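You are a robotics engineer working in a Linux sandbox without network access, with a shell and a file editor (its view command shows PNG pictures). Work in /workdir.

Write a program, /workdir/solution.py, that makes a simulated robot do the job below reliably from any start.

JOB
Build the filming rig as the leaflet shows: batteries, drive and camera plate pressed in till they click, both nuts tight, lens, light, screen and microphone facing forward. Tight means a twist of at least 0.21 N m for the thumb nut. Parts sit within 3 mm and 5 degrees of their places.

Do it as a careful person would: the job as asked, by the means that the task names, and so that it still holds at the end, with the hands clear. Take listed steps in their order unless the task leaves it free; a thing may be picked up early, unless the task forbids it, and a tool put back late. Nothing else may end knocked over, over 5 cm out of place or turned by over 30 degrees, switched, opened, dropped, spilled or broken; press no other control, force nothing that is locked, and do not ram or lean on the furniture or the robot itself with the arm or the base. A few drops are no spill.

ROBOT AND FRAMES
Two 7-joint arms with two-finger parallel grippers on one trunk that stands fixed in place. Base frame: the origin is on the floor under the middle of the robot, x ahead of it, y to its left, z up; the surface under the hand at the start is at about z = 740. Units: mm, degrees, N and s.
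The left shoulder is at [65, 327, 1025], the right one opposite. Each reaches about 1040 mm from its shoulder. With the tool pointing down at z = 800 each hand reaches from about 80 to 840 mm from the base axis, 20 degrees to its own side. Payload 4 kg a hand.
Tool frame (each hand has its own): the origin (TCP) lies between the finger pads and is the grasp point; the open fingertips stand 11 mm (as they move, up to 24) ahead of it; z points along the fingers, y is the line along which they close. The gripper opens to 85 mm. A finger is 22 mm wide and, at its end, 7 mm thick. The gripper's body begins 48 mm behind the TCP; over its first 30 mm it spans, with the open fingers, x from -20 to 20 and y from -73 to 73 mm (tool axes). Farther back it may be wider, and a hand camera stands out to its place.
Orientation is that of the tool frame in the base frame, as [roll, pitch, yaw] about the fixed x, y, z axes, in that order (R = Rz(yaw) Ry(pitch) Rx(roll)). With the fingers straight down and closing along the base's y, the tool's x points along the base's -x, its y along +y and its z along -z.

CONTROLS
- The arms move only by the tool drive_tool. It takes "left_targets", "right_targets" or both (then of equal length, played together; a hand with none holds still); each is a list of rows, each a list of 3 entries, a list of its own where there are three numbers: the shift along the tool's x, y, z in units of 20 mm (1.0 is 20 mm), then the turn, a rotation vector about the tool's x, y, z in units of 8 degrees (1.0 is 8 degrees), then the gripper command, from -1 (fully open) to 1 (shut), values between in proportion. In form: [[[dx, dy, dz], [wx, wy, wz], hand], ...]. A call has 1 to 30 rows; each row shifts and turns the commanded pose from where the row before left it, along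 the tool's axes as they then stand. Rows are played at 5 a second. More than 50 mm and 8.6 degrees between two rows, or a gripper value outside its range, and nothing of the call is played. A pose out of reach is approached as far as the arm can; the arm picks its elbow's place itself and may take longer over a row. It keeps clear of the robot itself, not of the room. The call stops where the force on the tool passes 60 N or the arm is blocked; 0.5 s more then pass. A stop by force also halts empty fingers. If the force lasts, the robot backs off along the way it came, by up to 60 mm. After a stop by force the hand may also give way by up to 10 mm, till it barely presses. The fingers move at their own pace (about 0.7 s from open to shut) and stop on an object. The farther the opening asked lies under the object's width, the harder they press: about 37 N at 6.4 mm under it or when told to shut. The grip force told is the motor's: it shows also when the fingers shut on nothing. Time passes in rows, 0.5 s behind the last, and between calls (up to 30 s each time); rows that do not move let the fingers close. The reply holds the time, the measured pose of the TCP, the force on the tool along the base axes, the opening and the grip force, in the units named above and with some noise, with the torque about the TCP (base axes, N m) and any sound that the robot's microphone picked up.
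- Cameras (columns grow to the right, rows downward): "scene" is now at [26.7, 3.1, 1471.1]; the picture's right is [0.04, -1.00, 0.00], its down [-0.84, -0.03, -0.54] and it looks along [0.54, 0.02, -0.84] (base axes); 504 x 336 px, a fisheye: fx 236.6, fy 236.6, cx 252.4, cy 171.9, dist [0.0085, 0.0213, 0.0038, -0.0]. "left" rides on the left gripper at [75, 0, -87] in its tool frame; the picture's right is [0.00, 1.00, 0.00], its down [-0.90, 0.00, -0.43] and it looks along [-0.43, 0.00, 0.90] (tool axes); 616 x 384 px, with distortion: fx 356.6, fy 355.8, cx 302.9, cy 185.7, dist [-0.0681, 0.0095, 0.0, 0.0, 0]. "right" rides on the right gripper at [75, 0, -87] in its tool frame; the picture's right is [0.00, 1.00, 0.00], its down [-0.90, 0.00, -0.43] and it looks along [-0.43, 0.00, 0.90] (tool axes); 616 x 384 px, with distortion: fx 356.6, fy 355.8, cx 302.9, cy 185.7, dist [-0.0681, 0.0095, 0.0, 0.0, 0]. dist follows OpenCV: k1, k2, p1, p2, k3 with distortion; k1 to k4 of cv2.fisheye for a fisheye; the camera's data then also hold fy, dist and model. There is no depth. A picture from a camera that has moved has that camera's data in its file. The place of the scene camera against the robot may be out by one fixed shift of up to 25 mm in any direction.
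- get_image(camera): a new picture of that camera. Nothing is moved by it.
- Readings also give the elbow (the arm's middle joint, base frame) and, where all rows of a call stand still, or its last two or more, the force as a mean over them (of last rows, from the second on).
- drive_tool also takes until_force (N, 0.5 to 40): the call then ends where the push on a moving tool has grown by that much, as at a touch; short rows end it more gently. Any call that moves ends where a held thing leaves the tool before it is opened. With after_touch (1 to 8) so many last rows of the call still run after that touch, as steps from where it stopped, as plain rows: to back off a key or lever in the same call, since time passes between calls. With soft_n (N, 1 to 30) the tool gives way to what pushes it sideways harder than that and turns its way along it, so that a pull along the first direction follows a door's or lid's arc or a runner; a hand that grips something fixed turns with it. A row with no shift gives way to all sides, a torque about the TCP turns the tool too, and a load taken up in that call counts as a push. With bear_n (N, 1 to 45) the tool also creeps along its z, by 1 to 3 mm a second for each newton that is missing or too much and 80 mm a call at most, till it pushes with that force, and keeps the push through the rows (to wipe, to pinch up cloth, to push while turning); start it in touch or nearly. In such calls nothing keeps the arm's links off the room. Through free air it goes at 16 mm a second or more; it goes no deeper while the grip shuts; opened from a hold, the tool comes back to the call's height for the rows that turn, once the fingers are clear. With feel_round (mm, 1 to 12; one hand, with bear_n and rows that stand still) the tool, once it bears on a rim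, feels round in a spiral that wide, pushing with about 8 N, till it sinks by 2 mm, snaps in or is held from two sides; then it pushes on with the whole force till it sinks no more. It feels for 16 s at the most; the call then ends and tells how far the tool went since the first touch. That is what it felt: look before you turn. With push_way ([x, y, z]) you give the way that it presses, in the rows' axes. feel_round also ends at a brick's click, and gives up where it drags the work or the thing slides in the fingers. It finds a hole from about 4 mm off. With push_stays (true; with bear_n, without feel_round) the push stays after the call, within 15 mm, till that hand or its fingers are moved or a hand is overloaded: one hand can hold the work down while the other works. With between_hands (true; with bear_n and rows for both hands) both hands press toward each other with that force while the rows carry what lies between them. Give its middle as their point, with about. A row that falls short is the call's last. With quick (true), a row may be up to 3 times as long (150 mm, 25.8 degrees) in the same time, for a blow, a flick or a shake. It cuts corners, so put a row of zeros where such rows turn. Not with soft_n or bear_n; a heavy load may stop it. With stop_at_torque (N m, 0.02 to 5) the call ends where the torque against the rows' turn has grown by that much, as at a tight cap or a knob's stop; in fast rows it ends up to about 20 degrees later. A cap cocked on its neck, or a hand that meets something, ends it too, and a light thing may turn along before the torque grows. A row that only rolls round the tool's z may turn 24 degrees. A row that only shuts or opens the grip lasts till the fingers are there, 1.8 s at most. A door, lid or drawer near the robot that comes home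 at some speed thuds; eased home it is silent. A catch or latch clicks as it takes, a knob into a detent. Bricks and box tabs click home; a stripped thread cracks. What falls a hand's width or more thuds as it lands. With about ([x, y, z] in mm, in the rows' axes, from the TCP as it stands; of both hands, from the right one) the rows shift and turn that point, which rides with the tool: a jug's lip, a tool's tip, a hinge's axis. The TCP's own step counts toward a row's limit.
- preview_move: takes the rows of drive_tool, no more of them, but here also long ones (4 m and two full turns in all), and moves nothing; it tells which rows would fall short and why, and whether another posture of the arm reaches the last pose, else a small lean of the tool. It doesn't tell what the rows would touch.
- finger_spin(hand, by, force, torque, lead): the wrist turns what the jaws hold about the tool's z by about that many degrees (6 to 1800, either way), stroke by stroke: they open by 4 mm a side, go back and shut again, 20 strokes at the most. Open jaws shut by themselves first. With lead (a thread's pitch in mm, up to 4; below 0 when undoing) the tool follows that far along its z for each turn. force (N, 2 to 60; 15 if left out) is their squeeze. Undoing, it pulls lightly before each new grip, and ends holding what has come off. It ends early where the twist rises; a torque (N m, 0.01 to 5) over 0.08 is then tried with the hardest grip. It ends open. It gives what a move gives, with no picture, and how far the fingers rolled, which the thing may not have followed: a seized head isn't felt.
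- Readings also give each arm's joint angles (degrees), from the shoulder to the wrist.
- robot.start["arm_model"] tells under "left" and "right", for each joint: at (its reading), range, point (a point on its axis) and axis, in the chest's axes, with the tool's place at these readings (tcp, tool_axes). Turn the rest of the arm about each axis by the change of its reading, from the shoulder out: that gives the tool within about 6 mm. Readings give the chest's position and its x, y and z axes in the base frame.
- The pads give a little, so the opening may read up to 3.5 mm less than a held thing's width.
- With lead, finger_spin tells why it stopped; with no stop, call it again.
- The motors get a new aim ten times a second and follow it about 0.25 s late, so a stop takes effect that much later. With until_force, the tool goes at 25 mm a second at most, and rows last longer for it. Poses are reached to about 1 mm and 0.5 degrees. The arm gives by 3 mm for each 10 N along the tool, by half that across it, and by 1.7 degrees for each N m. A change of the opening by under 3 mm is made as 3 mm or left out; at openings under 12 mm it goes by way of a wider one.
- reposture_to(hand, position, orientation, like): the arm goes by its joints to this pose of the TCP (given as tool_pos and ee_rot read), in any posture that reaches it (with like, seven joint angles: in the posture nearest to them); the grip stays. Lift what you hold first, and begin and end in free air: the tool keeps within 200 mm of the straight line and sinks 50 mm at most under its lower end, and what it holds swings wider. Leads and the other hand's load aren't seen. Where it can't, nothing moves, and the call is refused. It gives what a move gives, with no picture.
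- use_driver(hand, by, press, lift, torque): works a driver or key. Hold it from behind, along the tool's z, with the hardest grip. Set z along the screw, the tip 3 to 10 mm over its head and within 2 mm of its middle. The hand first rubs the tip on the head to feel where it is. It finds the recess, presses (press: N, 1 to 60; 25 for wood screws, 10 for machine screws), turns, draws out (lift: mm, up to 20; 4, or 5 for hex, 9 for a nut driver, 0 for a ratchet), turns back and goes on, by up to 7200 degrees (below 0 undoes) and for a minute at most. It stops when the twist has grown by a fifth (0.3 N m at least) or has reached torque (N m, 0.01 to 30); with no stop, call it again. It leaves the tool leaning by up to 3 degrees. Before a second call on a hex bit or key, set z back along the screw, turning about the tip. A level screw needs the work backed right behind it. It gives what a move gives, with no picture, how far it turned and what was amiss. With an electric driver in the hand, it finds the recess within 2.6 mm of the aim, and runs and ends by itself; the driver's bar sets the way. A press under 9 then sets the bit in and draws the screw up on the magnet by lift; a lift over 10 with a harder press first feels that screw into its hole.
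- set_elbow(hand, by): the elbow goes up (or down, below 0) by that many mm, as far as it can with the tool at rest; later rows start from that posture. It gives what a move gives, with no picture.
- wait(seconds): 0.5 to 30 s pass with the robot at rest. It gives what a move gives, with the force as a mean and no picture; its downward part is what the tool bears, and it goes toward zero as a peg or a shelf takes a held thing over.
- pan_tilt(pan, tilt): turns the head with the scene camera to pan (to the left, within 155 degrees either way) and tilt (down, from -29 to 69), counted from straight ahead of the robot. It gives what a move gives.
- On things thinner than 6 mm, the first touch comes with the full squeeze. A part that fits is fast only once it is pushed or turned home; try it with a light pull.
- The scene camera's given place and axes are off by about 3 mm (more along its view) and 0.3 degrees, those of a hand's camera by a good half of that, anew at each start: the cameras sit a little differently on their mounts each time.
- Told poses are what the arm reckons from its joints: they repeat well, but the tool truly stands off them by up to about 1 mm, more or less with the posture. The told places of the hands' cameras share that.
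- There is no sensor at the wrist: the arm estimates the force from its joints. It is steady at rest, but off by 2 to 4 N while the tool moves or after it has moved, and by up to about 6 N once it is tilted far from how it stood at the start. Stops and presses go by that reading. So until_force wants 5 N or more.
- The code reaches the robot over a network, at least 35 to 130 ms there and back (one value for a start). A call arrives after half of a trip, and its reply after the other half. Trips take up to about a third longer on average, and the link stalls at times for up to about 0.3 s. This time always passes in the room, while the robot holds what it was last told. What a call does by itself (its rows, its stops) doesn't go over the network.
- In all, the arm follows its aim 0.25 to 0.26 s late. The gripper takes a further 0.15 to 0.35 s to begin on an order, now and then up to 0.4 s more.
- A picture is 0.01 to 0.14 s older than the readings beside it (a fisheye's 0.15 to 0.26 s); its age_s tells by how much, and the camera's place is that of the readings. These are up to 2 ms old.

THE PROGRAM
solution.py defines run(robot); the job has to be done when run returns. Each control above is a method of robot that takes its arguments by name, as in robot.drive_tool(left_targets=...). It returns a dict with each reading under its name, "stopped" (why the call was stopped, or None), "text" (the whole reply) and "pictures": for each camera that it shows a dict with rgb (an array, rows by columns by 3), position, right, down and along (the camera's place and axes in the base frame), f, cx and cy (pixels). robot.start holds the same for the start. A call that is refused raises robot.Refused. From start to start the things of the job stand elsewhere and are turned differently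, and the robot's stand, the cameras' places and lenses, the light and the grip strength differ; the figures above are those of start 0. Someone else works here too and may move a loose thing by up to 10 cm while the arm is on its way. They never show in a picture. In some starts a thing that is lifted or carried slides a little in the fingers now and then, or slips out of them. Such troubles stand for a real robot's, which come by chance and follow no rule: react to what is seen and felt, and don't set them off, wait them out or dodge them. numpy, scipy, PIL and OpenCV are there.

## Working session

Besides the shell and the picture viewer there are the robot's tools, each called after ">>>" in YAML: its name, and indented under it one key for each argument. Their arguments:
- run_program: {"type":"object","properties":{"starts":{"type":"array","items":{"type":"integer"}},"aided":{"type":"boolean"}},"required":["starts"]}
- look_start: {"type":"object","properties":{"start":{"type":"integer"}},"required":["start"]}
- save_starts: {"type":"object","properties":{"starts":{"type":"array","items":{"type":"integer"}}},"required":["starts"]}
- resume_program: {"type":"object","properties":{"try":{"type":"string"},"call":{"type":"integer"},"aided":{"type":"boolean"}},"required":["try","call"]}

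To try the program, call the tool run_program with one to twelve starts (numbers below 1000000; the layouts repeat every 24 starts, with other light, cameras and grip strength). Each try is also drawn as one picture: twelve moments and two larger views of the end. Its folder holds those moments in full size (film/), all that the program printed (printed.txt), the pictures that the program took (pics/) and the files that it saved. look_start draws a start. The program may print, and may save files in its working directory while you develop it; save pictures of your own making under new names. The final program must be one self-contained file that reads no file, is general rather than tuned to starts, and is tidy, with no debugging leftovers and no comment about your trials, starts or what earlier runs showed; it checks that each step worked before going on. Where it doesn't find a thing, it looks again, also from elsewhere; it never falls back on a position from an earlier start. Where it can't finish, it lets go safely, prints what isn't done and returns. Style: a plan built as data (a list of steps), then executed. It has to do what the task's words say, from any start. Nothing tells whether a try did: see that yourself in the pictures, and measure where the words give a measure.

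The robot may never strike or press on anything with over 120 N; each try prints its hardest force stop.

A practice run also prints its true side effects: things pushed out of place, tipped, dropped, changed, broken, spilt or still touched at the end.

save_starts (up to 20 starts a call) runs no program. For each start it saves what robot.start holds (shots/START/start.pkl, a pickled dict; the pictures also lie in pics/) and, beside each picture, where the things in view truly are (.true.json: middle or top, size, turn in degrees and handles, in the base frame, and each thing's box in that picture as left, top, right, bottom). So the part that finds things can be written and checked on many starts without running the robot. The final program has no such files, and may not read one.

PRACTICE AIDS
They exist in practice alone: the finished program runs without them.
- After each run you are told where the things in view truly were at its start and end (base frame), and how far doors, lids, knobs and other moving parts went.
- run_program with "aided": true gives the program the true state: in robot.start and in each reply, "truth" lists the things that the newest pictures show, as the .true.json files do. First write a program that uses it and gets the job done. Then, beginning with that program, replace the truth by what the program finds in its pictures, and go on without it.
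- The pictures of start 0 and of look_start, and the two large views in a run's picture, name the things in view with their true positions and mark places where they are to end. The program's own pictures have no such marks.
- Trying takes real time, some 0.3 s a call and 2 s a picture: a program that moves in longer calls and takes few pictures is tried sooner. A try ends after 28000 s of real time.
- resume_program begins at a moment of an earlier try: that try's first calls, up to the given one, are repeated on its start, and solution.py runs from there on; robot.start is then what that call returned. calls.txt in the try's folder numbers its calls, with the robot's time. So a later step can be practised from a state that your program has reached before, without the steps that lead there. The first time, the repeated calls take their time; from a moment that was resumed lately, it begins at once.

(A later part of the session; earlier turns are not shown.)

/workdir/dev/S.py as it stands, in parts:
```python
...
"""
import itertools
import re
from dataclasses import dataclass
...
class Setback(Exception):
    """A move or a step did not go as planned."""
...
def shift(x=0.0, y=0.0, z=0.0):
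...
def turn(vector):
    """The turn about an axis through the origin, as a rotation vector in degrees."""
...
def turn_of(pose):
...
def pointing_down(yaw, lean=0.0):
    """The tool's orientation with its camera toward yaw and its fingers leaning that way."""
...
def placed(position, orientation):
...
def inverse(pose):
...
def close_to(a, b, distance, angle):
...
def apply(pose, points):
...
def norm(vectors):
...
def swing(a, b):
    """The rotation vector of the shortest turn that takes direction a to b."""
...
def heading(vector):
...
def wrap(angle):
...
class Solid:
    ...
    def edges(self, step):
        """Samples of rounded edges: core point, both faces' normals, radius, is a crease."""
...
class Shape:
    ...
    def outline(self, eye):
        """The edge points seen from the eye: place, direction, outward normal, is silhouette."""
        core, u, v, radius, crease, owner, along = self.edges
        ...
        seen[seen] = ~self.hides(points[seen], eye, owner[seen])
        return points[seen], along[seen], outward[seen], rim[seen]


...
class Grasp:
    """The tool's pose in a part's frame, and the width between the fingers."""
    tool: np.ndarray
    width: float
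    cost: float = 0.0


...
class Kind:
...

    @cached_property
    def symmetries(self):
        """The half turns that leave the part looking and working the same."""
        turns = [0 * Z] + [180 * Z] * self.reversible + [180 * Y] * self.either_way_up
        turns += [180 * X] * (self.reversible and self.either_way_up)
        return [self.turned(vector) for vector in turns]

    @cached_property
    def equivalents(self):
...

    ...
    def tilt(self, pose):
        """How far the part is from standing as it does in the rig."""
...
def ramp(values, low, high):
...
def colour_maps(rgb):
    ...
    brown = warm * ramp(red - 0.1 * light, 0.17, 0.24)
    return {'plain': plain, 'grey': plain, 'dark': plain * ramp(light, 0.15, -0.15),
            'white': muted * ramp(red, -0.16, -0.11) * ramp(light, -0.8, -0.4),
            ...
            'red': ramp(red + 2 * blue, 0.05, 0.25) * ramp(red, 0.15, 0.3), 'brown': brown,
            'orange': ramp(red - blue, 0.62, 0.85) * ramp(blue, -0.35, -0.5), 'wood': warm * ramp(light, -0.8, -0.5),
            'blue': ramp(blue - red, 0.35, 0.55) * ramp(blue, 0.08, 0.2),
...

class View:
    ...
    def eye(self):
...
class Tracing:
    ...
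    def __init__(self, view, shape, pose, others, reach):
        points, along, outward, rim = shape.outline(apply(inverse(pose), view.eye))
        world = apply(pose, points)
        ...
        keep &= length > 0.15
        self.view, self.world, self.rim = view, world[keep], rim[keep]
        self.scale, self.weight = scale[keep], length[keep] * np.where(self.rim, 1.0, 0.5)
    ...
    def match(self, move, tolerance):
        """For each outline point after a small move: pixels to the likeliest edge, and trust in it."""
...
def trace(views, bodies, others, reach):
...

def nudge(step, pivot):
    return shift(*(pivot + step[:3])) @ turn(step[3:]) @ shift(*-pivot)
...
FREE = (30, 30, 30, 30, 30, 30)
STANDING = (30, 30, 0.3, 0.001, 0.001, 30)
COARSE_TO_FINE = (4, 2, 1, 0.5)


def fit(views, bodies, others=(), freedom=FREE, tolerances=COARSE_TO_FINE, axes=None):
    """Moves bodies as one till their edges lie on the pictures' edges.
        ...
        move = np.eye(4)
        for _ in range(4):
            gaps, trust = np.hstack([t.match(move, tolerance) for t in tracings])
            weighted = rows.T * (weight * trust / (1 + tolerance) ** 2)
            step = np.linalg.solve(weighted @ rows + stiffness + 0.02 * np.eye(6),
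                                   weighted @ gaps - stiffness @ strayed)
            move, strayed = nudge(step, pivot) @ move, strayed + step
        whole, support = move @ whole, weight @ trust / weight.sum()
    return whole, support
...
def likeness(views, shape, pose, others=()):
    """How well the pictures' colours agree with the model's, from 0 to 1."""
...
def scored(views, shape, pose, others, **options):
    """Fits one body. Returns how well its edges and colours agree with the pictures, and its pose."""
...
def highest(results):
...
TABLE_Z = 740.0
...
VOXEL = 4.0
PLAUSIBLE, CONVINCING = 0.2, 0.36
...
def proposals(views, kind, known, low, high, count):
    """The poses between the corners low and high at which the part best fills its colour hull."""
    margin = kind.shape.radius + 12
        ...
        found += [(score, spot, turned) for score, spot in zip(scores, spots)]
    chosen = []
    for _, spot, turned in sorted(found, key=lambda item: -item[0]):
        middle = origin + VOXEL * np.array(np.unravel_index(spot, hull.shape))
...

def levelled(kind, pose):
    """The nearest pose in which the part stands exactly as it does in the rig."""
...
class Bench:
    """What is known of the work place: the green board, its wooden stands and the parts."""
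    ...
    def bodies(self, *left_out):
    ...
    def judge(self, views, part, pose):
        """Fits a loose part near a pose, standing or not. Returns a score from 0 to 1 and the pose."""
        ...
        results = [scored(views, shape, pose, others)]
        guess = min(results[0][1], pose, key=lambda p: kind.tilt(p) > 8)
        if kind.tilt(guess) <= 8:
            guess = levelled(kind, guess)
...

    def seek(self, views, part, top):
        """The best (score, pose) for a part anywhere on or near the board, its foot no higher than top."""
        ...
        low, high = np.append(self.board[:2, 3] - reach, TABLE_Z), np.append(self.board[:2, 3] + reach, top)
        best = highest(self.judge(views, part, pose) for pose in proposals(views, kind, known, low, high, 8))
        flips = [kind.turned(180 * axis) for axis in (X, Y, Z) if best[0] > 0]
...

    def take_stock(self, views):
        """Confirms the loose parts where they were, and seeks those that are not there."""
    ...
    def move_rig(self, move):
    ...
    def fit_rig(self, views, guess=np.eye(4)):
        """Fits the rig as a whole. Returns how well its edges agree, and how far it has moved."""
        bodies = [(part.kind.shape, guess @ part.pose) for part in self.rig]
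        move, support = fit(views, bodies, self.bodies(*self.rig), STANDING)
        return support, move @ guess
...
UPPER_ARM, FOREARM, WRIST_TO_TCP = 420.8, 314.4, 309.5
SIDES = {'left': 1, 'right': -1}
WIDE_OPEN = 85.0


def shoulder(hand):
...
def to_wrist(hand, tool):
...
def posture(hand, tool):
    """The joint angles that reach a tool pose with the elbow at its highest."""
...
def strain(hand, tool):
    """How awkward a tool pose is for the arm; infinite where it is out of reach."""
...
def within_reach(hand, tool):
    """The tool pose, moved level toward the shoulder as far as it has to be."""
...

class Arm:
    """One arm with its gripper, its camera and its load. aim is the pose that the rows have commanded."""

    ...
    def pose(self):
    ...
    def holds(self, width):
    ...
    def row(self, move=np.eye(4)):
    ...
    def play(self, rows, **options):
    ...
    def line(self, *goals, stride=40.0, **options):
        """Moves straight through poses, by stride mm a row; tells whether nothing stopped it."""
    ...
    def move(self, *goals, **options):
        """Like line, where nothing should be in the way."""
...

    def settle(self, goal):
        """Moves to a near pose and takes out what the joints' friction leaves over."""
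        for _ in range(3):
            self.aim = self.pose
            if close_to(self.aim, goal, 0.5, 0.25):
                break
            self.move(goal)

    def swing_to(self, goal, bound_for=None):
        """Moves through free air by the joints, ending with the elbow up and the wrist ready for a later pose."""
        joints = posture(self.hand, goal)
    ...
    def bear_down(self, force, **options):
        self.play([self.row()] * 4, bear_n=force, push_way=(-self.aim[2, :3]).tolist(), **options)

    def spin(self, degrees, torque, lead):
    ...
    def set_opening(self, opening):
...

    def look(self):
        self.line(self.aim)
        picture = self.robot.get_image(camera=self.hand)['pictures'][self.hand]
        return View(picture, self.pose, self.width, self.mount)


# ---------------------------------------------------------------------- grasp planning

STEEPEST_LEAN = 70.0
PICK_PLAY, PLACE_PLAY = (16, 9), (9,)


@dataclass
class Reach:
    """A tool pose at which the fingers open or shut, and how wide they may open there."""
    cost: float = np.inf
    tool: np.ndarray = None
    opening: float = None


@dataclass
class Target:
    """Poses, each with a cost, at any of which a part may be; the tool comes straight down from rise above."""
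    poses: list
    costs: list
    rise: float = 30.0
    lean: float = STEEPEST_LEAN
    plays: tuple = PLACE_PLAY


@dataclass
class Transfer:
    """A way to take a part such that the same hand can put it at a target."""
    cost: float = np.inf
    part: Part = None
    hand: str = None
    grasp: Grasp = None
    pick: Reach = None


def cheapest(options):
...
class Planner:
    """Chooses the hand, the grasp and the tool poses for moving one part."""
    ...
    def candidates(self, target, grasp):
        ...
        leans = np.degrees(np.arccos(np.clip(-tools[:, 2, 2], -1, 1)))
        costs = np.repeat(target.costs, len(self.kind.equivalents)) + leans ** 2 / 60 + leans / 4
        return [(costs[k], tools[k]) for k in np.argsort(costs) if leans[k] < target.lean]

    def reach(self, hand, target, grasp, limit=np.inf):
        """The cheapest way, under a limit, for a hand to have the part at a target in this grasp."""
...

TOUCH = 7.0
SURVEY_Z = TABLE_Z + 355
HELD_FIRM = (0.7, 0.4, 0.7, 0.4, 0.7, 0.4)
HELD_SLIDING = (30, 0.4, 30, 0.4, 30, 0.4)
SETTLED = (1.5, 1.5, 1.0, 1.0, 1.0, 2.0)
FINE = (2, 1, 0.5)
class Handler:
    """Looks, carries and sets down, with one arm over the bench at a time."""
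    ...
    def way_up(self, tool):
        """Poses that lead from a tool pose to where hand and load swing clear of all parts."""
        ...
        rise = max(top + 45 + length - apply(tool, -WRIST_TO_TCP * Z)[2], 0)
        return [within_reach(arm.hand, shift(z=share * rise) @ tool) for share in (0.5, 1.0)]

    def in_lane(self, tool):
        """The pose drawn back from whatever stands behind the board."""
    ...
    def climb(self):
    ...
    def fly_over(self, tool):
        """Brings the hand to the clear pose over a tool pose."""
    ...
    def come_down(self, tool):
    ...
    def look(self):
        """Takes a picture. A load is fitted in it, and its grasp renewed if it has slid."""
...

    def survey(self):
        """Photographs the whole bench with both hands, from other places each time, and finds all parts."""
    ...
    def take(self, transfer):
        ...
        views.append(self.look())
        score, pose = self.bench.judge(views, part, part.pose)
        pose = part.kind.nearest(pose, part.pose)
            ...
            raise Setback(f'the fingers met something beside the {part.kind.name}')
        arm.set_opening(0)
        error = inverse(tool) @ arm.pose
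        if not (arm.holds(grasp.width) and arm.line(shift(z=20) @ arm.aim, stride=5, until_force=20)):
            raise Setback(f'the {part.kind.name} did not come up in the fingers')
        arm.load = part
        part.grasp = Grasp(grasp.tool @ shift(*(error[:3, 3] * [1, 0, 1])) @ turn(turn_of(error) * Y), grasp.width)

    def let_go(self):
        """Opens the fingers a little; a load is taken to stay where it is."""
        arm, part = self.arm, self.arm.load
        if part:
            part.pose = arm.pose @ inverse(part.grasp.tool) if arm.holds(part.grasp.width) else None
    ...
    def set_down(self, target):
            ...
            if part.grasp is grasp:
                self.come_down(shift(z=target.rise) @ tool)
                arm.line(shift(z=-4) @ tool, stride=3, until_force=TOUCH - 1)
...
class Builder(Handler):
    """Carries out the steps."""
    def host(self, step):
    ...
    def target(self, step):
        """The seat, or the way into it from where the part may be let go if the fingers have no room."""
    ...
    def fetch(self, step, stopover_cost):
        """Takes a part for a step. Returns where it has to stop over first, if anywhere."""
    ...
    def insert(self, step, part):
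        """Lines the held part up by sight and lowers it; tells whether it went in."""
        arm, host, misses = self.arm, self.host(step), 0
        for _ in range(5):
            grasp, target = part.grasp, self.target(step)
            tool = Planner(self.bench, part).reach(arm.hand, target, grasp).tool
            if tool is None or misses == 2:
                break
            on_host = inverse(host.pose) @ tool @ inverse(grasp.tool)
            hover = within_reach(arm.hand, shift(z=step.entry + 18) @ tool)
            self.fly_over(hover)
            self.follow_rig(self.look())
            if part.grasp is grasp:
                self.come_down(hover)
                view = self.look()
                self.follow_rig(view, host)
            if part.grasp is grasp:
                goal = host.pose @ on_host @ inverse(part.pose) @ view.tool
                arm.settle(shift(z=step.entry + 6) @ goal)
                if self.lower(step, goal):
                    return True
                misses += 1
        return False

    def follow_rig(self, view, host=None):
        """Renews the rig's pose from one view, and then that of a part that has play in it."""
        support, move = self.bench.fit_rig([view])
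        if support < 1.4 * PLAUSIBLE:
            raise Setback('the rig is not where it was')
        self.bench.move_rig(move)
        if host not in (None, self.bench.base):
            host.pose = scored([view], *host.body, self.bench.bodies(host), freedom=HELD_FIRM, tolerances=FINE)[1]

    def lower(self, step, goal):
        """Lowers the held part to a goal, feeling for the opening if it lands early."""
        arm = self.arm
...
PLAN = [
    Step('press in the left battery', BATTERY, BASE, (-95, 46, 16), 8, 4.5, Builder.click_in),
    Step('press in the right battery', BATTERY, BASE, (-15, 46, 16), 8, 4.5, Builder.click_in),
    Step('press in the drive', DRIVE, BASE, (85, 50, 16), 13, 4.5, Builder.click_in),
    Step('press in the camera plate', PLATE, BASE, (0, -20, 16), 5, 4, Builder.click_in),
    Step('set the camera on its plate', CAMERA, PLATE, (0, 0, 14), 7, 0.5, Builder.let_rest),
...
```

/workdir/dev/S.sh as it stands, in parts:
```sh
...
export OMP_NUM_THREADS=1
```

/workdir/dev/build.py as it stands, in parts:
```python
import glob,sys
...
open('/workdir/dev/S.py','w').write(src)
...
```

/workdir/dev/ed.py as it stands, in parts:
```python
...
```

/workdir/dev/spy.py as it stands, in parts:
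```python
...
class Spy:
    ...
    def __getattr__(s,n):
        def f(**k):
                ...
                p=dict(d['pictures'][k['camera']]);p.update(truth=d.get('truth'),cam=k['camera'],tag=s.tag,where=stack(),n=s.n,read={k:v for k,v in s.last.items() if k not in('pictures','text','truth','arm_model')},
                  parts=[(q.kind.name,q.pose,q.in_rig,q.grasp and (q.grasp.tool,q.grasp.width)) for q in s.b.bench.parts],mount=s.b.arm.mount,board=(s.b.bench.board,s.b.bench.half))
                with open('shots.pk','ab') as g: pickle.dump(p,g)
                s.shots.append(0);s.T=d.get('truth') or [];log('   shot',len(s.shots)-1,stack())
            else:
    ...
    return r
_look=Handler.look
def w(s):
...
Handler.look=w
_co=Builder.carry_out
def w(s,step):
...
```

View /workdir/dev/m.png

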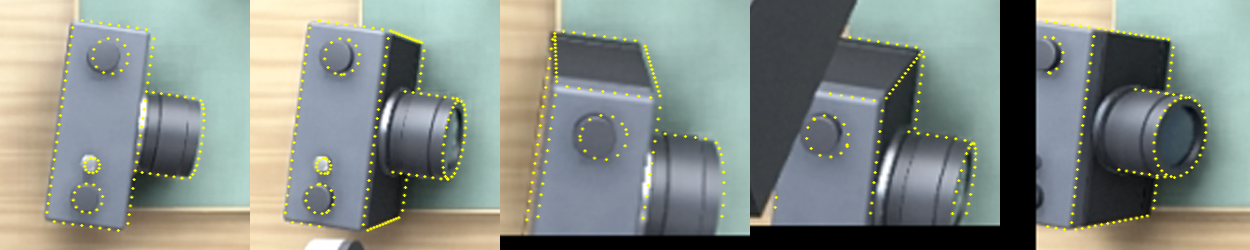

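```bash
cd /workdir/dev && . ./S.sh && python3 - <<'E'
from ed import *
# colours
rep('d',"""    return {'plain': plain,""","""    yellow = ramp(-blue - 1.7 * red, 0.1, 0.2) * ramp(blue, -0.2, -0.3) * ramp(red, -0.14, -0.07) * ramp(light, -0.2, 0)
    orange = np.maximum(ramp(red - blue, 0.62, 0.85) * ramp(blue, -0.35, -0.5), yellow)
    return {'plain': plain,""")
rep('d',"'orange': ramp(red - blue, 0.62, 0.85) * ramp(blue, -0.35, -0.5),","'orange': orange,")
# finder
rep('c','''    @cached_property
    def grasps(self):''','''    @cached_property
    def flips(self):
        """The half turns that do make a difference."""
        flips = [self.turned(180 * axis) for axis in (X, Y, Z)]
        return [flip for flip in flips if np.abs(self.equivalents - flip).max(axis=(1, 2)).min() > 0.1]

    @cached_property
    def grasps(self):''')
between('e','    chosen = []\n','def levelled','''    chosen = {True: [], False: []}
    for _, spot, turned in sorted(found, key=lambda item: -item[0]):
        middle, group = origin + VOXEL * np.array(np.unravel_index(spot, hull.shape)), chosen[turned[2, 2] > 0.999]
        if len(group) < count:
            near = [pose for pose in group if norm(apply(pose, kind.shape.middle) - middle) < 0.8 * kind.shape.radius]
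            if len(near) < 3 and all(np.sum(pose[:3, :3] * turned[:3, :3]) < 2.8 for pose in near):
                group.append(shift(*middle) @ turned @ shift(*-kind.shape.middle))
    return chosen[True] + chosen[False]


''')
rep('e','"""The poses between the corners low and high at which the part best fills its colour hull."""','"""The upright and the lying poses between two corners at which the part best fills its colour hull."""')
rep('e','''        guess = min(results[0][1], pose, key=lambda p: kind.tilt(p) > 8)
        if kind.tilt(guess) <= 8:''','''        guess = min(results[0][1], pose, key=lambda p: kind.tilt(p) > 15)
        if kind.tilt(guess) <= 15:''')
rep('e','''    def seek(self, views, part, top):''','''    def refine(self, views, part, pose):
        """Like judge, but also tries the part shifted lengthwise, where repeated edges can mislead a fit."""
        best, size = self.judge(views, part, pose), part.kind.shape.high - part.kind.shape.low
        steps = np.outer((0, -0.075, 0.075), size * (size == size.max()))
        return highest([best] + [self.judge(views, part, best[1] @ shift(*step)) for step in steps])

    def seek(self, views, part, top):''')
between('e','        best = highest(self.judge(views, part, pose) for pose in proposals','    def take_stock','''        best = highest(self.judge(views, part, pose) for pose in proposals(views, kind, known, low, high, 6))
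        if best[0] == 0:
            return best
        best = self.refine(views, part, best[1])
        return highest([best] + [self.refine(views, part, best[1] @ flip) for flip in kind.flips])

''')
rep('e','move, support = fit(views, bodies, self.bodies(*self.rig), STANDING)','move, support = fit(views, bodies, self.bodies(*self.rig), LEVEL)')
rep('d','STANDING = (30, 30, 0.3, 0.001, 0.001, 30)\n','STANDING = (30, 30, 0.3, 0.001, 0.001, 30)\nLEVEL = (30, 30, 0.001, 0.001, 0.001, 30)\n')
rep('h','score, pose = self.bench.judge(views, part, part.pose)','score, pose = self.bench.refine(views, part, part.pose)')
# motion
between('f','    def settle','    def swing_to','''    def settle(self, goal):
        """Moves to a near pose and takes out what the joints' friction leaves over."""
        self.move(goal)
        for _ in range(2):
            if not close_to(self.pose, goal, 0.6, 0.3):
                miss = inverse(self.pose) @ goal
                self.move(self.aim @ shift(*(0.6 * miss[:3, 3])) @ turn(0.8 * turn_of(miss)))
                self.aim = goal

''')
rep('f','''        self.play([self.row()] * 4, bear_n=force, push_way=(-self.aim[2, :3]).tolist(), **options)
''','''        """Pushes straight down, and ends with a touch so that later rows start from where the tool stands."""
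        self.play([self.row()] * 4, bear_n=force, push_way=(-self.aim[2, :3]).tolist(), **options)
        self.line(shift(z=-4) @ self.aim, stride=2, until_force=TOUCH)
''')
rep('h','TOUCH = 7.0\n','');rep('f','WIDE_OPEN = 85.0\n','WIDE_OPEN = 85.0\nTOUCH = 7.0\n')
E
python3 build.py; cat > sl.py <<'E'
from util import *
import collections
R=collections.defaultdict(list)
for run in sorted(sum([glob.glob('/workdir/runs/'+a) for a in sys.argv[1:]],[])):
  run=run.split('/')[-1];S=loadk(run)
  for s in S:
    if not any(p[3] for p in s['parts']) or 'survey' in s['where']: continue
    b,G=good(s,2.5);G=[p for p in G if p.grasp]
    if not G: continue
    p=G[0];v=view(s);shape,pads,ex=p.kind.shape,v.tool@shift(z=10),p.pose
    m,f=fit([v],[p.body],(),HELD_FIRM,FINE,pads);out=[]
    for x,z,pitch in itertools.product((0,-8,8),(0,-8,8,18),(0,-15,15)):
        g=pads@shift(x,0,z)@turn(pitch*Y)@inverse(pads)@ex;m2,su=fit([v],[(shape,g)],(),HELD_SLIDING,axes=pads);d=inverse(pads)@m2@g@inverse(ex)@pads
        if norm(d[:3,3])>2.5 or norm(turn_of(d))>3: out.append((su,d[0,3],d[2,3],turn_of(d)[1],likeness([v],shape,m2@g)/max(1e-3,likeness([v],shape,m@ex))))
    o=max(out or [(0,)*5]);R[p.kind.name].append((round(o[0]/max(f,1e-3),2),round(f,2),run[9:],s['n'],np.round(o[1:],1).tolist()))
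for k,L in R.items(): L.sort(reverse=True);print(k,len(L),'minfirm',min(l[1] for l in L),*[' '.join(map(str,l))+';' for l in L[:3]])
E
time python3 sl.py '010*' | S; python3 col.py '010*' | grep filter | S
```

```text
battery 15 minfirm 0.44 1.03 0.68 26 109 [-3.0, 1.0, 2.2, 1.0]; 0.98 0.68 26 106 [-2.6, 0.6, 1.8, 1.0]; 0.94 0.44 24 110 [16.0, 9.7, -18.2, 0.4];
drive 8 minfirm 0.46 1.39 0.49 31 134 [4.3, -4.1, -2.1, 1.0]; 1.13 0.46 34 133 [0.4, -2.4, -0.8, 1.0]; 0.99 0.54 26 132 [-8.9, 5.5, -12.9, 1.0];
camera plate 8 minfirm 0.49 0.99 0.51 31 207 [0.6, 2.6, -2.7, 1.0]; 0.95 0.49 31 210 [19.2, -3.3, -35.2, 0.9]; 0.87 0.51 34 209 [18.1, -2.8, -36.0, 0.9];
camera 5 minfirm 0.43 1.13 0.46 31 281 [-2.8, 1.7, 0.6, 1.0]; 1.08 0.45 31 278 [-2.3, 2.0, -0.6, 1.0]; 0.98 0.47 34 234 [-2.5, 1.7, -0.6, 1.0];
wooden grip 11 minfirm 0.27 1.16 0.3 31 308 [-4.0, 3.2, 1.6, 1.0]; 1.1 0.35 31 345 [-3.1, 3.4, 1.7, 1.0]; 1.09 0.31 34 262 [3.6, 11.5, -7.3, 1.0];
top bar 4 minfirm 0.7 0.78 0.73 24 334 [-17.1, -0.6, 0.0, 1.0]; 0.76 0.7 24 331 [20.0, -0.1, -0.0, 1.0]; 0.72 0.72 31 376 [19.1, -1.2, -0.4, 1.0];
thumb nut 8 minfirm 0.55 1.09 0.58 24 415 [-0.2, -0.9, 4.7, 1.0]; 1.09 0.55 24 418 [0.2, -1.5, 4.3, 1.0]; 0.96 0.57 31 412 [8.6, -2.2, -29.3, 1.1];
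light 5 minfirm 0.53 0.93 0.61 31 542 [3.2, -1.3, -0.3, 1.0]; 0.91 0.53 31 520 [-0.4, 1.2, 3.9, 1.0]; 0.9 0.61 31 539 [3.8, 1.7, 8.7, 0.9];
receiver 8 minfirm 0.59 1.18 0.59 24 504 [-3.3, 2.5, -4.8, 1.1]; 1.15 0.6 24 513 [2.2, -1.4, -20.0, 1.1]; 1.11 0.68 24 805 [-1.1, 3.3, 3.8, 1.0];
cradle 2 minfirm 0.54 0.97 0.56 31 602 [1.1, -2.2, 2.2, 1.0]; 0.79 0.54 31 599 [0.3, 2.0, -7.4, 0.9];
filter orange 128 [0.01 0.21 0.45 0.87] 010_24:294[67,65,64] 010_31:688[186,145,98]
real	0m26.073s
user	0m25.010s
sys	0m0.748s
```

```bash
cd /workdir/dev && . ./S.sh && python3 - <<'E'
from ed import *
rep('a','import itertools\n','import copy\nimport itertools\n')
rep('b','place, direction, outward normal, is silhouette."""','place, direction, outward normal, is silhouette, index."""')
rep('b','return points[seen], along[seen], outward[seen], rim[seen]','return points[seen], along[seen], outward[seen], rim[seen], np.flatnonzero(seen)')
rep('d','points, along, outward, rim = shape.outline','points, along, outward, rim, index = shape.outline')
rep('d','self.view, self.world, self.rim = view, world[keep], rim[keep]','self.view, self.world, self.rim, self.index = view, world[keep], rim[keep], index[keep]')
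rep('d','''def nudge(step, pivot):''','''def as_seen(view, shape, pose):
    """A copy of a shape with only the edges that a view shows, and just where it shows them."""
    seen = copy.copy(shape)
    for tracing in trace([view], [(shape, pose)], (), 3):
        gaps, trust = tracing.match(np.eye(4), 1.2)
        shifts = (gaps / norm(tracing.slope) ** 2)[:, None] * tracing.slope @ pose[:3, :3]
        seen.edges = [column[tracing.index[trust > 0.3]] for column in shape.edges]
        seen.edges[0] = seen.edges[0] + shifts[trust > 0.3]
    return seen


def nudge(step, pivot):''')
E
python3 build.py; cat > sl.py <<'E'
from util import *
import collections
R=collections.defaultdict(list)
for run in sorted(sum([glob.glob('/workdir/runs/'+a) for a in sys.argv[1:]],[])):
  run=run.split('/')[-1];S=loadk(run);ref=None
  for s in S:
    if not any(p[3] for p in s['parts']) or 'survey' in s['where']: ref=None;continue
    b,G=good(s,2.5);G=[p for p in G if p.grasp]
    if not G: continue
    p=G[0];v=view(s)
    if ref is None: ref=as_seen(v,*p.body);g0=p.grasp;continue
    shape,pads,ex=ref,v.tool@shift(z=10),v.tool@inverse(g0.tool)
    G=lambda x,z,pitch: pads@shift(x,0,z)@turn(pitch*Y)@inverse(pads)@ex
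    F=lambda g: fit([v],[(shape,g)],(),HELD_FIRM,(0.7,0.4),pads)[1]
    f=F(ex);out=[]
    for a in itertools.product((0,-8,8),(0,-8,8,18),(0,-15,15)):
        g=G(*a);m2,su=fit([v],[(shape,g)],(),HELD_SLIDING,(4,2,1,0.4),axes=pads);d=inverse(pads)@m2@g@inverse(ex)@pads
        if norm(d[:3,3])>2 or norm(turn_of(d))>3: out.append((su,d[0,3],d[2,3],turn_of(d)[1]))
    o=max(out or [(0,)*4]);R[p.kind.name].append((round(o[0]/max(f,1e-3),2),round(f,2),run[9:],s['n'],np.round(o[1:]).tolist(),[f/F(G(*a)) for a in ((0,3,0),(3,0,0),(0,0,6))]))
for k,L in R.items(): L.sort(reverse=True);print(k,len(L),'minfirm',min(l[1] for l in L),*[' '.join(map(str,l[:-1]))+';' for l in L[:2]],np.min([l[-1] for l in L],axis=0))
E
time python3 sl.py '010*' | S
```

```text
battery 7 minfirm 0.5 0.96 0.72 26 109 [-0.0, -1.0, 4.0]; 0.95 0.72 34 111 [-1.0, -0.0, 4.0]; [1.03 2.3 1.08]
drive 4 minfirm 0.6 1.02 0.69 34 136 [1.0, 24.0, -24.0]; 0.97 0.6 34 139 [9.0, 25.0, -19.0]; [1.08 1.28 1.17]
camera plate 4 minfirm 0.63 0.86 0.64 34 209 [15.0, -6.0, -20.0]; 0.73 0.68 24 162 [3.0, 7.0, -22.0]; [1.14 3.07 1.66]
wooden grip 5 minfirm 0.54 0.85 0.54 34 265 [-2.0, 2.0, 2.0]; 0.77 0.54 31 345 [2.0, -2.0, -3.0]; [1.77 1.39 1.6 ]
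top bar 2 minfirm 0.76 0.67 0.81 24 334 [20.0, 0.0, 0.0]; 0.66 0.76 31 379 [1.0, -1.0, 4.0]; [1.12 1.13 1.52]
thumb nut 4 minfirm 0.66 0.77 0.73 24 364 [-1.0, -1.0, 6.0]; 0.75 0.66 24 418 [8.0, -1.0, -26.0]; [1.09 1.67 1.21]
light 2 minfirm 0.6 0.84 0.6 31 542 [-2.0, -3.0, -2.0]; 0.8 0.68 24 472 [3.0, 11.0, 42.0]; [1.12 1.38 1.39]
receiver 4 minfirm 0.59 1.18 0.59 24 504 [1.0, -1.0, -16.0]; 1.12 0.6 24 513 [2.0, -2.0, -19.0]; [1.02 1.07 1.03]
camera 2 minfirm 0.59 0.76 0.6 31 281 [-1.0, -1.0, 3.0]; 0.71 0.59 34 234 [-3.0, -13.0, 9.0]; [1.1 2.41 1.96]
cradle 1 minfirm 0.64 0.73 0.64 31 602 [-5.0, 15.0, -28.0]; [1.1 2.27 1.35]
real	0m10.111s
user	0m9.326s
sys	0m0.700s
```

```bash
cd /workdir/dev && . ./S.sh && grep -E '^(518|521|522|523|702|704|746|748|80[4-9]) ' ../runs/010_start24/text.txt | S 170; cat > t.py <<'E'
from util import *
S=loadk('010_start24');s=at(S,710);b=bench(s);B=Builder.__new__(Builder);B.bench=b;got=[];B.take=got.append
class A: hand='left';load=None
B.arm=A;B.fetch(PLAN[11],50);t=got[-1];A.hand=t.hand;top=B.way_up(t.pick.tool)[-1];print(t.hand,t.cost)
for T in (t.pick.tool,top,B.in_lane(top)): print(T[:3,3],T[:3,2],posture(t.hand,T).round(),norm(to_wrist(t.hand,T)).round())
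d=pickle.load(open('/workdir/shots/0/start.pkl','rb'))['arm_model']['left'];print([j['range'] for j in (d['joints'] if 'joints' in d else d)])
E
python3 t.py | S
```

```text
518 1203.8 insert>look>look l n1 [417.6 20.4 1098.5] [179.8 -32.7 91.2] F [0.3 -2.6 0.4] w 18.0 [63 43 30 44 5 117 -126] 1
521 1208.5 recover l n1 [417.6 20.5 1098.6] [179.8 -32.7 91.2] F [0.3 -2.6 0.4] w 18.0 [63 43 30 44 5 117 -126] 1
522 1213.4 survey>park>swing_to l repost [379.5 520.7 1199.9] [-179.8 -0.1 90. ] F [-0.3 -3. -2.2] w 18.0 [-28 9 3 68 0 102 -58] 4
523 1214.1 survey>look>look l n1 [379.8 520.5 1199.9] [-179.8 -0.1 90. ] F [-0.4 -3.1 -2.2] w 18.0 [-28 9 3 68 0 102 -58] 1
702 1549.0 take>use>park>swing_to r repost [379.8 -520.1 1200.4] [-179.8 0. -90.1] F [1.9 3.1 -1.3] w 27.6 [-30 8 1 68 0 102 -58] 11
704 1549.7 recover l n1 [379.9 520.3 1200. ] [180. 0. 89.8] F [-1.6 -0.9 -0.8] w 40.8 [-28 8 3 68 0 102 -58] 0
746 1614.3 take>use>park>swing_to r repost [380.2 -520.2 1200. ] [-179.9 -0.3 -89.9] F [1.2 2.3 -2.5] w 27.6 [-26 8 4 68 0 102 -58] 8
748 1615.1 recover l n1 [380.4 520.1 1200.2] [-179.8 -0.2 89.9] F [-1.9 -2.5 -1. ] w 40.8 [-27 9 3 68 0 102 -58] 0
804 1713.2 set_down>look>look l n1 [576.7 23.1 1179.1] [-179.6 -59.8 -90.4] F [-2.5 0.2 -2.4] w 18.0 [21 31 30 71 -74 92 101] 1
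806 1716.2 set_down>come_down l n11 [576.9 23.3 802.1] [-179.5 -59.9 -90.5] F [-3. 0.3 -3.1] w 18.0 [18 62 23 91 -90 78 148] 3
807 1719.2 set_down l n12 until_force=6.0 [576.8 23.6 774.8] [-179.6 -59.7 -90.3] F [-5.3 -1. -0.9] w 18.0 [17 65 22 90 -91 77 151] stopped in row 12 (left hand): the for
808 1720.4 set_down>let_go>set_opening l n2 [576.8 23.6 774.7] [-179.6 -59.7 -90.3] F [-5.1 -1.2 -1.2] w 26.4 [17 65 22 90 -91 77 151] 1
809 1721.1 stand_clear>recover l n1 [576.9 23.6 774.8] [-179.6 -59.7 -90.3] F [-5. -1.2 -1.3] w 26.4 [17 65 22 90 -91 77 151] 0
left 540.9915859322514
[374.07 247.45 774.19] [-0.69 -0.04 -0.72] [8. 57. 0. 88. -8. 78. -3.] 532.0
[374.07 247.45 1099.04] [-0.69 -0.04 -0.72] [8. 32. 0. 69. -9. 122. -10.] 610.0
[374.07 247.45 1099.04] [-0.69 -0.04 -0.72] [8. 32. 0. 69. -9. 122. -10.] 610.0Traceback (most recent call last):
  File "/workdir/dev/t.py", line 6, in <module>
    d=pickle.load(open('/workdir/shots/0/start.pkl','rb'))['arm_model']['left'];print([j['range'] for j in (d['joints'] if 'joints' in d else d)])
                                                                                       ~^^^^^^^^^
TypeError: string indices must be integers, not 'str'
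```

```bash
cd /workdir/dev && . ./S.sh && python3 - <<'E'
from ed import *
rep('f','''class Arm:
''','''def eased(hand, tool):
    """The tool pose brought within reach, and turned upright about the wrist as far as it has to be."""
    tool = within_reach(hand, tool)
    wrist, righting = apply(tool, -WRIST_TO_TCP * Z), np.append(0 * Z, swing(tool[:3, 2], -Z))
    poses = (nudge(share * righting, wrist) @ tool for share in np.linspace(0, 1, 9))
    return next((pose for pose in poses if strain(hand, pose) < np.inf), tool)


class Arm:
''')
rep('f',"SIDES = {'left': 1, 'right': -1}\n","SIDES = {'left': 1, 'right': -1}\nOTHER = {'left': 'right', 'right': 'left'}\n")
rep('h','return [within_reach(arm.hand, shift(z=share * rise) @ tool) for share in (0.5, 1.0)]','return [within_reach(arm.hand, shift(z=min(rise / 2, 90)) @ tool), eased(arm.hand, shift(z=rise) @ tool)]')
rep('c','''    """The tool's pose in a part's frame, and the width between the fingers."""
    tool: np.ndarray
    width: float
    cost: float = 0.0
''','''    """The tool's pose in a part's frame, the width between the fingers, and how the part looks once it is held."""
    tool: np.ndarray
    width: float
    cost: float = 0.0
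    appearance: Shape = None
    alarm: float = 1.08
''')
between('h','    def look(self):','    def survey','''    def look(self):
        view, part = self.arm.look(), self.arm.load
        if part:
            if not self.arm.holds(part.grasp.width):
                raise Setback(f'the {part.kind.name} slipped out of the fingers')
            part.pose = view.tool @ inverse(part.grasp.tool)
            view.blockers.append(part.body)
        return view

    def note_grasp(self, view, pose, width):
        """Records how the load sits in the hand and how it looks there."""
        part = self.arm.load
        part.pose = pose
        part.grasp = Grasp(inverse(pose) @ view.tool, width, appearance=as_seen(view, part.kind.shape, pose))

    def slides(self, views, shape):
        """Fits the load wherever it may have slid to between the pads. Returns the best (support, pose)."""
        pads, results = views[0].tool @ shift(z=10), []
        for x, z, pitch in itertools.product((0, -8, 8), (0, -8, 8, 18), (0, -15, 15, -40, 40)):
            guess = pads @ shift(x, 0, z) @ turn(pitch * Y) @ shift(z=-10) @ inverse(self.arm.load.grasp.tool)
            move, support = fit(views, [(shape, guess)], (), HELD_SLIDING, axes=pads)
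            results.append((support * (1 - abs(pitch) / 400), move @ guess))
        return highest(results)

    def load_is_steady(self, view):
        """Whether the load looks as it did. If not, the hand has left its place to have the grasp measured."""
        part, grasp, bare = self.arm.load, self.arm.load.grasp, copy.copy(view)
        bare.blockers = view.blockers[:1]
        firm = fit([bare], [(grasp.appearance, part.pose)], (), HELD_FIRM, (0.5, 0.5), view.tool)[1]
        support, pose = self.slides([bare], grasp.appearance)
        if support < grasp.alarm * firm or close_to(pose, part.pose, 1.2, 1.5):
            return True
        self.measure_grasp()
        if close_to(part.grasp.tool, grasp.tool, 1.5, 2):
            part.grasp.appearance, part.grasp.alarm = grasp.appearance, support / max(firm, 0.1) + 0.1
        return False

    def measure_grasp(self):
        """Shows the load to the other hand's camera, which sees from the side how it has slid."""
        arm, watcher, part = self.arm, self.arms[OTHER[self.arm.hand]], self.arm.load
        self.climb()
        arm.swing_to(SHOWING)
        watcher.set_opening(WIDE_OPEN)
        facing = pointing_down(-90 * SIDES[watcher.hand], 80)
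        try:
            watcher.swing_to(placed(apply(SHOWING, 25 * Z), facing) @ shift(-25, 0, -130))
            views = [arm.look(), watcher.look()]
        finally:
            watcher.swing_to(watcher.parking)
        views[1].blockers += views[0].blockers
        support, pose = self.slides(views, part.kind.shape)
        if support < PLAUSIBLE or not arm.holds(part.grasp.width):
            raise Setback(f'the {part.kind.name} is not seen in the fingers')
        self.note_grasp(views[0], pose, part.grasp.width)

''')
rep('h','SURVEY_Z = TABLE_Z + 355\n','SURVEY_Z = TABLE_Z + 355\nSHOWING = shift(440, 0, TABLE_Z + 400) @ pointing_down(0)\n')
between('h','        arm.set_opening(0)\n        error','    def let_go','''        arm.set_opening(0)
        if not arm.holds(grasp.width):
            raise Setback(f'the fingers did not close on the {part.kind.name}')
        view, error, arm.load = arm.look(), inverse(tool) @ arm.pose, part
        pose = view.tool @ inverse(grasp.tool @ shift(*(error[:3, 3] * [1, 0, 1])) @ turn(turn_of(error) * Y))
        self.note_grasp(view, fit([view], [(part.kind.shape, pose)], (), HELD_FIRM, FINE, view.tool)[0] @ pose, grasp.width)
        if not arm.line(shift(z=20) @ arm.aim, stride=5, until_force=20):
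            self.let_go()
            raise Setback(f'the {part.kind.name} does not come up')

''')
between('h','        for _ in range(3):\n            grasp = part.grasp','                self.come_down(shift(z=target.rise)','''        for _ in range(4):
            tool = Planner(self.bench, part).reach(arm.hand, target, part.grasp).tool
            if tool is None:
                break
            self.fly_over(tool)
            if self.load_is_steady(self.look()):
''')
between('i','        arm, host, misses = self.arm','    def lower','''        arm, host, misses = self.arm, self.host(step), 0
        for _ in range(7):
            tool = Planner(self.bench, part).reach(arm.hand, self.target(step), part.grasp).tool
            if tool is None or misses == 2:
                break
            on_host = inverse(host.pose) @ tool
            hover = within_reach(arm.hand, shift(z=step.entry + 18) @ tool)
            self.fly_over(hover)
            if not self.check_approach():
                continue
            self.come_down(within_reach(arm.hand, shift(z=step.entry + 18) @ host.pose @ on_host))
            if not self.check_approach(host):
                continue
            arm.settle(shift(z=step.entry + 6) @ host.pose @ on_host)
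            if self.lower(step, host.pose @ on_host):
                return True
            misses += 1
            self.measure_grasp()
        return False

    def check_approach(self, host=None):
        """Renews the pose of the rig, and of a host with play in it, if they show. Tells whether the load is steady."""
        view, bench = self.look(), self.bench
        if sum(t.weight.sum() for t in trace([view], [part.body for part in bench.rig], (), 1)) > 40:
            support, move = bench.fit_rig([view])
            if support < 1.4 * PLAUSIBLE:
                raise Setback('the rig is not where it was')
            bench.move_rig(move)
            if host not in (None, bench.base):
                host.pose = scored([view], *host.body, bench.bodies(host), freedom=HELD_FIRM, tolerances=FINE)[1]
        return self.load_is_steady(view)

''')
rep('g',"+ leans ** 2 / 60 + leans / 4\n","+ leans ** 2 / 60 + leans / 4\n        costs += 60 * np.maximum(-tools[:, 2, 0] - 0.2, 0)\n")
sp='/workdir/dev/spy.py'
between(sp,'_look=Handler.look','_co=Builder','''def sl(r,t,s,V,sh):
    p=s.arm.load;d=inverse(V[0].tool)@r[1]@p.grasp.tool;ex=V[0].tool@inverse(p.grasp.tool)
    f=fit(V,[(sh,ex)],(),HELD_FIRM,(0.5,0.5),V[0].tool)[1]
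    if len(V)>1: SPY.T=SPY.T0
    log('   held' if len(V)==1 else '   MEASURE',round(f,2),round(r[0],2),apply(d,Z*10)-Z*10,turn_of(d),terr(p.kind,ex if len(V)==1 else r[1]))
wrapm(Handler,'slides',sl)
''')
rep(sp,"s.shots.append(0);s.T=","s.shots.append(0);s.T0=s.T;s.T=")
rep(sp,"mount=s.b.arm.mount,","mount=s.b.arms[k['camera']].mount,")
E
python3 build.py; cat > t.py <<'E'
from util import *
for h in SIDES:
    W=placed(apply(SHOWING, 25 * Z), pointing_down(-90 * SIDES[h], 80)) @ shift(-25, 0, -130)
    print(W[:3,3],posture(h,W).round(),strain(h,W),posture(h,SHOWING).round(),strain(h,SHOWING))
E
python3 t.py; cat > tf.py <<'E'
from util import *
import S as M
def truth0(S):
    T={}
    for s in S[:20]:
        for t in s['truth']: T[t['name'],tuple(t['centre'])]=t
    return list(T.values())
for run in sorted(sum([glob.glob('/workdir/runs/'+a) for a in sys.argv[1:]],[])):
    run=run.split('/')[-1];S=loadk(run)[:20];T=truth0(S);sc={};o=Bench.seek
    def w(b,v,p,t): r=o(b,v,p,t);sc[id(p)]=r[0];return r
    Bench.seek=w;t0=time.time();b,V=resurvey(S);Bench.seek=o;out=[]
    pickle.dump(([p.pose for p in b.parts],b.board,b.half,b.stands),open(f'/tmp/b{run[9:]}.pkl','wb'))
    for p in b.parts[1:]:
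        K=p.kind
        if p.pose is None: out.append(f'{K.name} MISSING {sc[id(p)]:.2f}');continue
        m=apply(p.pose,K.shape.middle);t=min([t for t in T if KN.get(t['name']) is K],key=lambda t:norm(m-t['centre']))
        dy=wrap(heading(p.pose[:3,1])-90-t['yaw']);dy=0 if K.round_about is Z or t['tilt']>45 else wrap(2*dy)/2 if K.reversible else dy
        if norm(m-t['centre'])>4 or abs(dy)>3 or sc[id(p)]<0.3 or abs(K.tilt(p.pose)-t['tilt'])>6: out.append(f"{K.name} {sc[id(p)]:.2f} {(m-t['centre']).round()} y{dy:.0f} t{K.tilt(p.pose):.0f}/{t['tilt']}")
    print(run,f'{time.time()-t0:.0f}s','; '.join(out),flush=True)
E
(python3 tf.py '010*2?' & python3 tf.py '010*3?'; wait) | S 400
```

```text
[ 440.    132.37 1112.95] [-16.  26.   0. 112. -72.  93. 140.] 1.8549682217782215 [ 41.  27.   0.  53.  -0.  99. -41.] 3.3724044066848173
[ 440.   -132.37 1112.95] [-16.  26.   0. 112. -72.  93. 140.] 1.854968221778222 [ 41.  27.   0.  53.   0.  99. -41.] 3.3724044066848187
010_start31 48s 
010_start24 50s 
010_start26 47s 
010_start34 50s wooden grip 0.24 [-0. -0. -0.] y0 t89/90
```

```bash
cd /workdir && cat > dev/force_measure.py <<'E'
_ins=Builder.insert
def w(s,step,part):
    if int(SPY.start['left_tool_pos'][0])%4==0: s.measure_grasp()
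    return _ins(s,step,part)
Builder.insert=w
E
python3 dev/build.py dev/spy.py dev/force_measure.py && python3 -m pyflakes dev/S.py 2>&1 | head
```

```text
python3.13: No module named pyflakes
```

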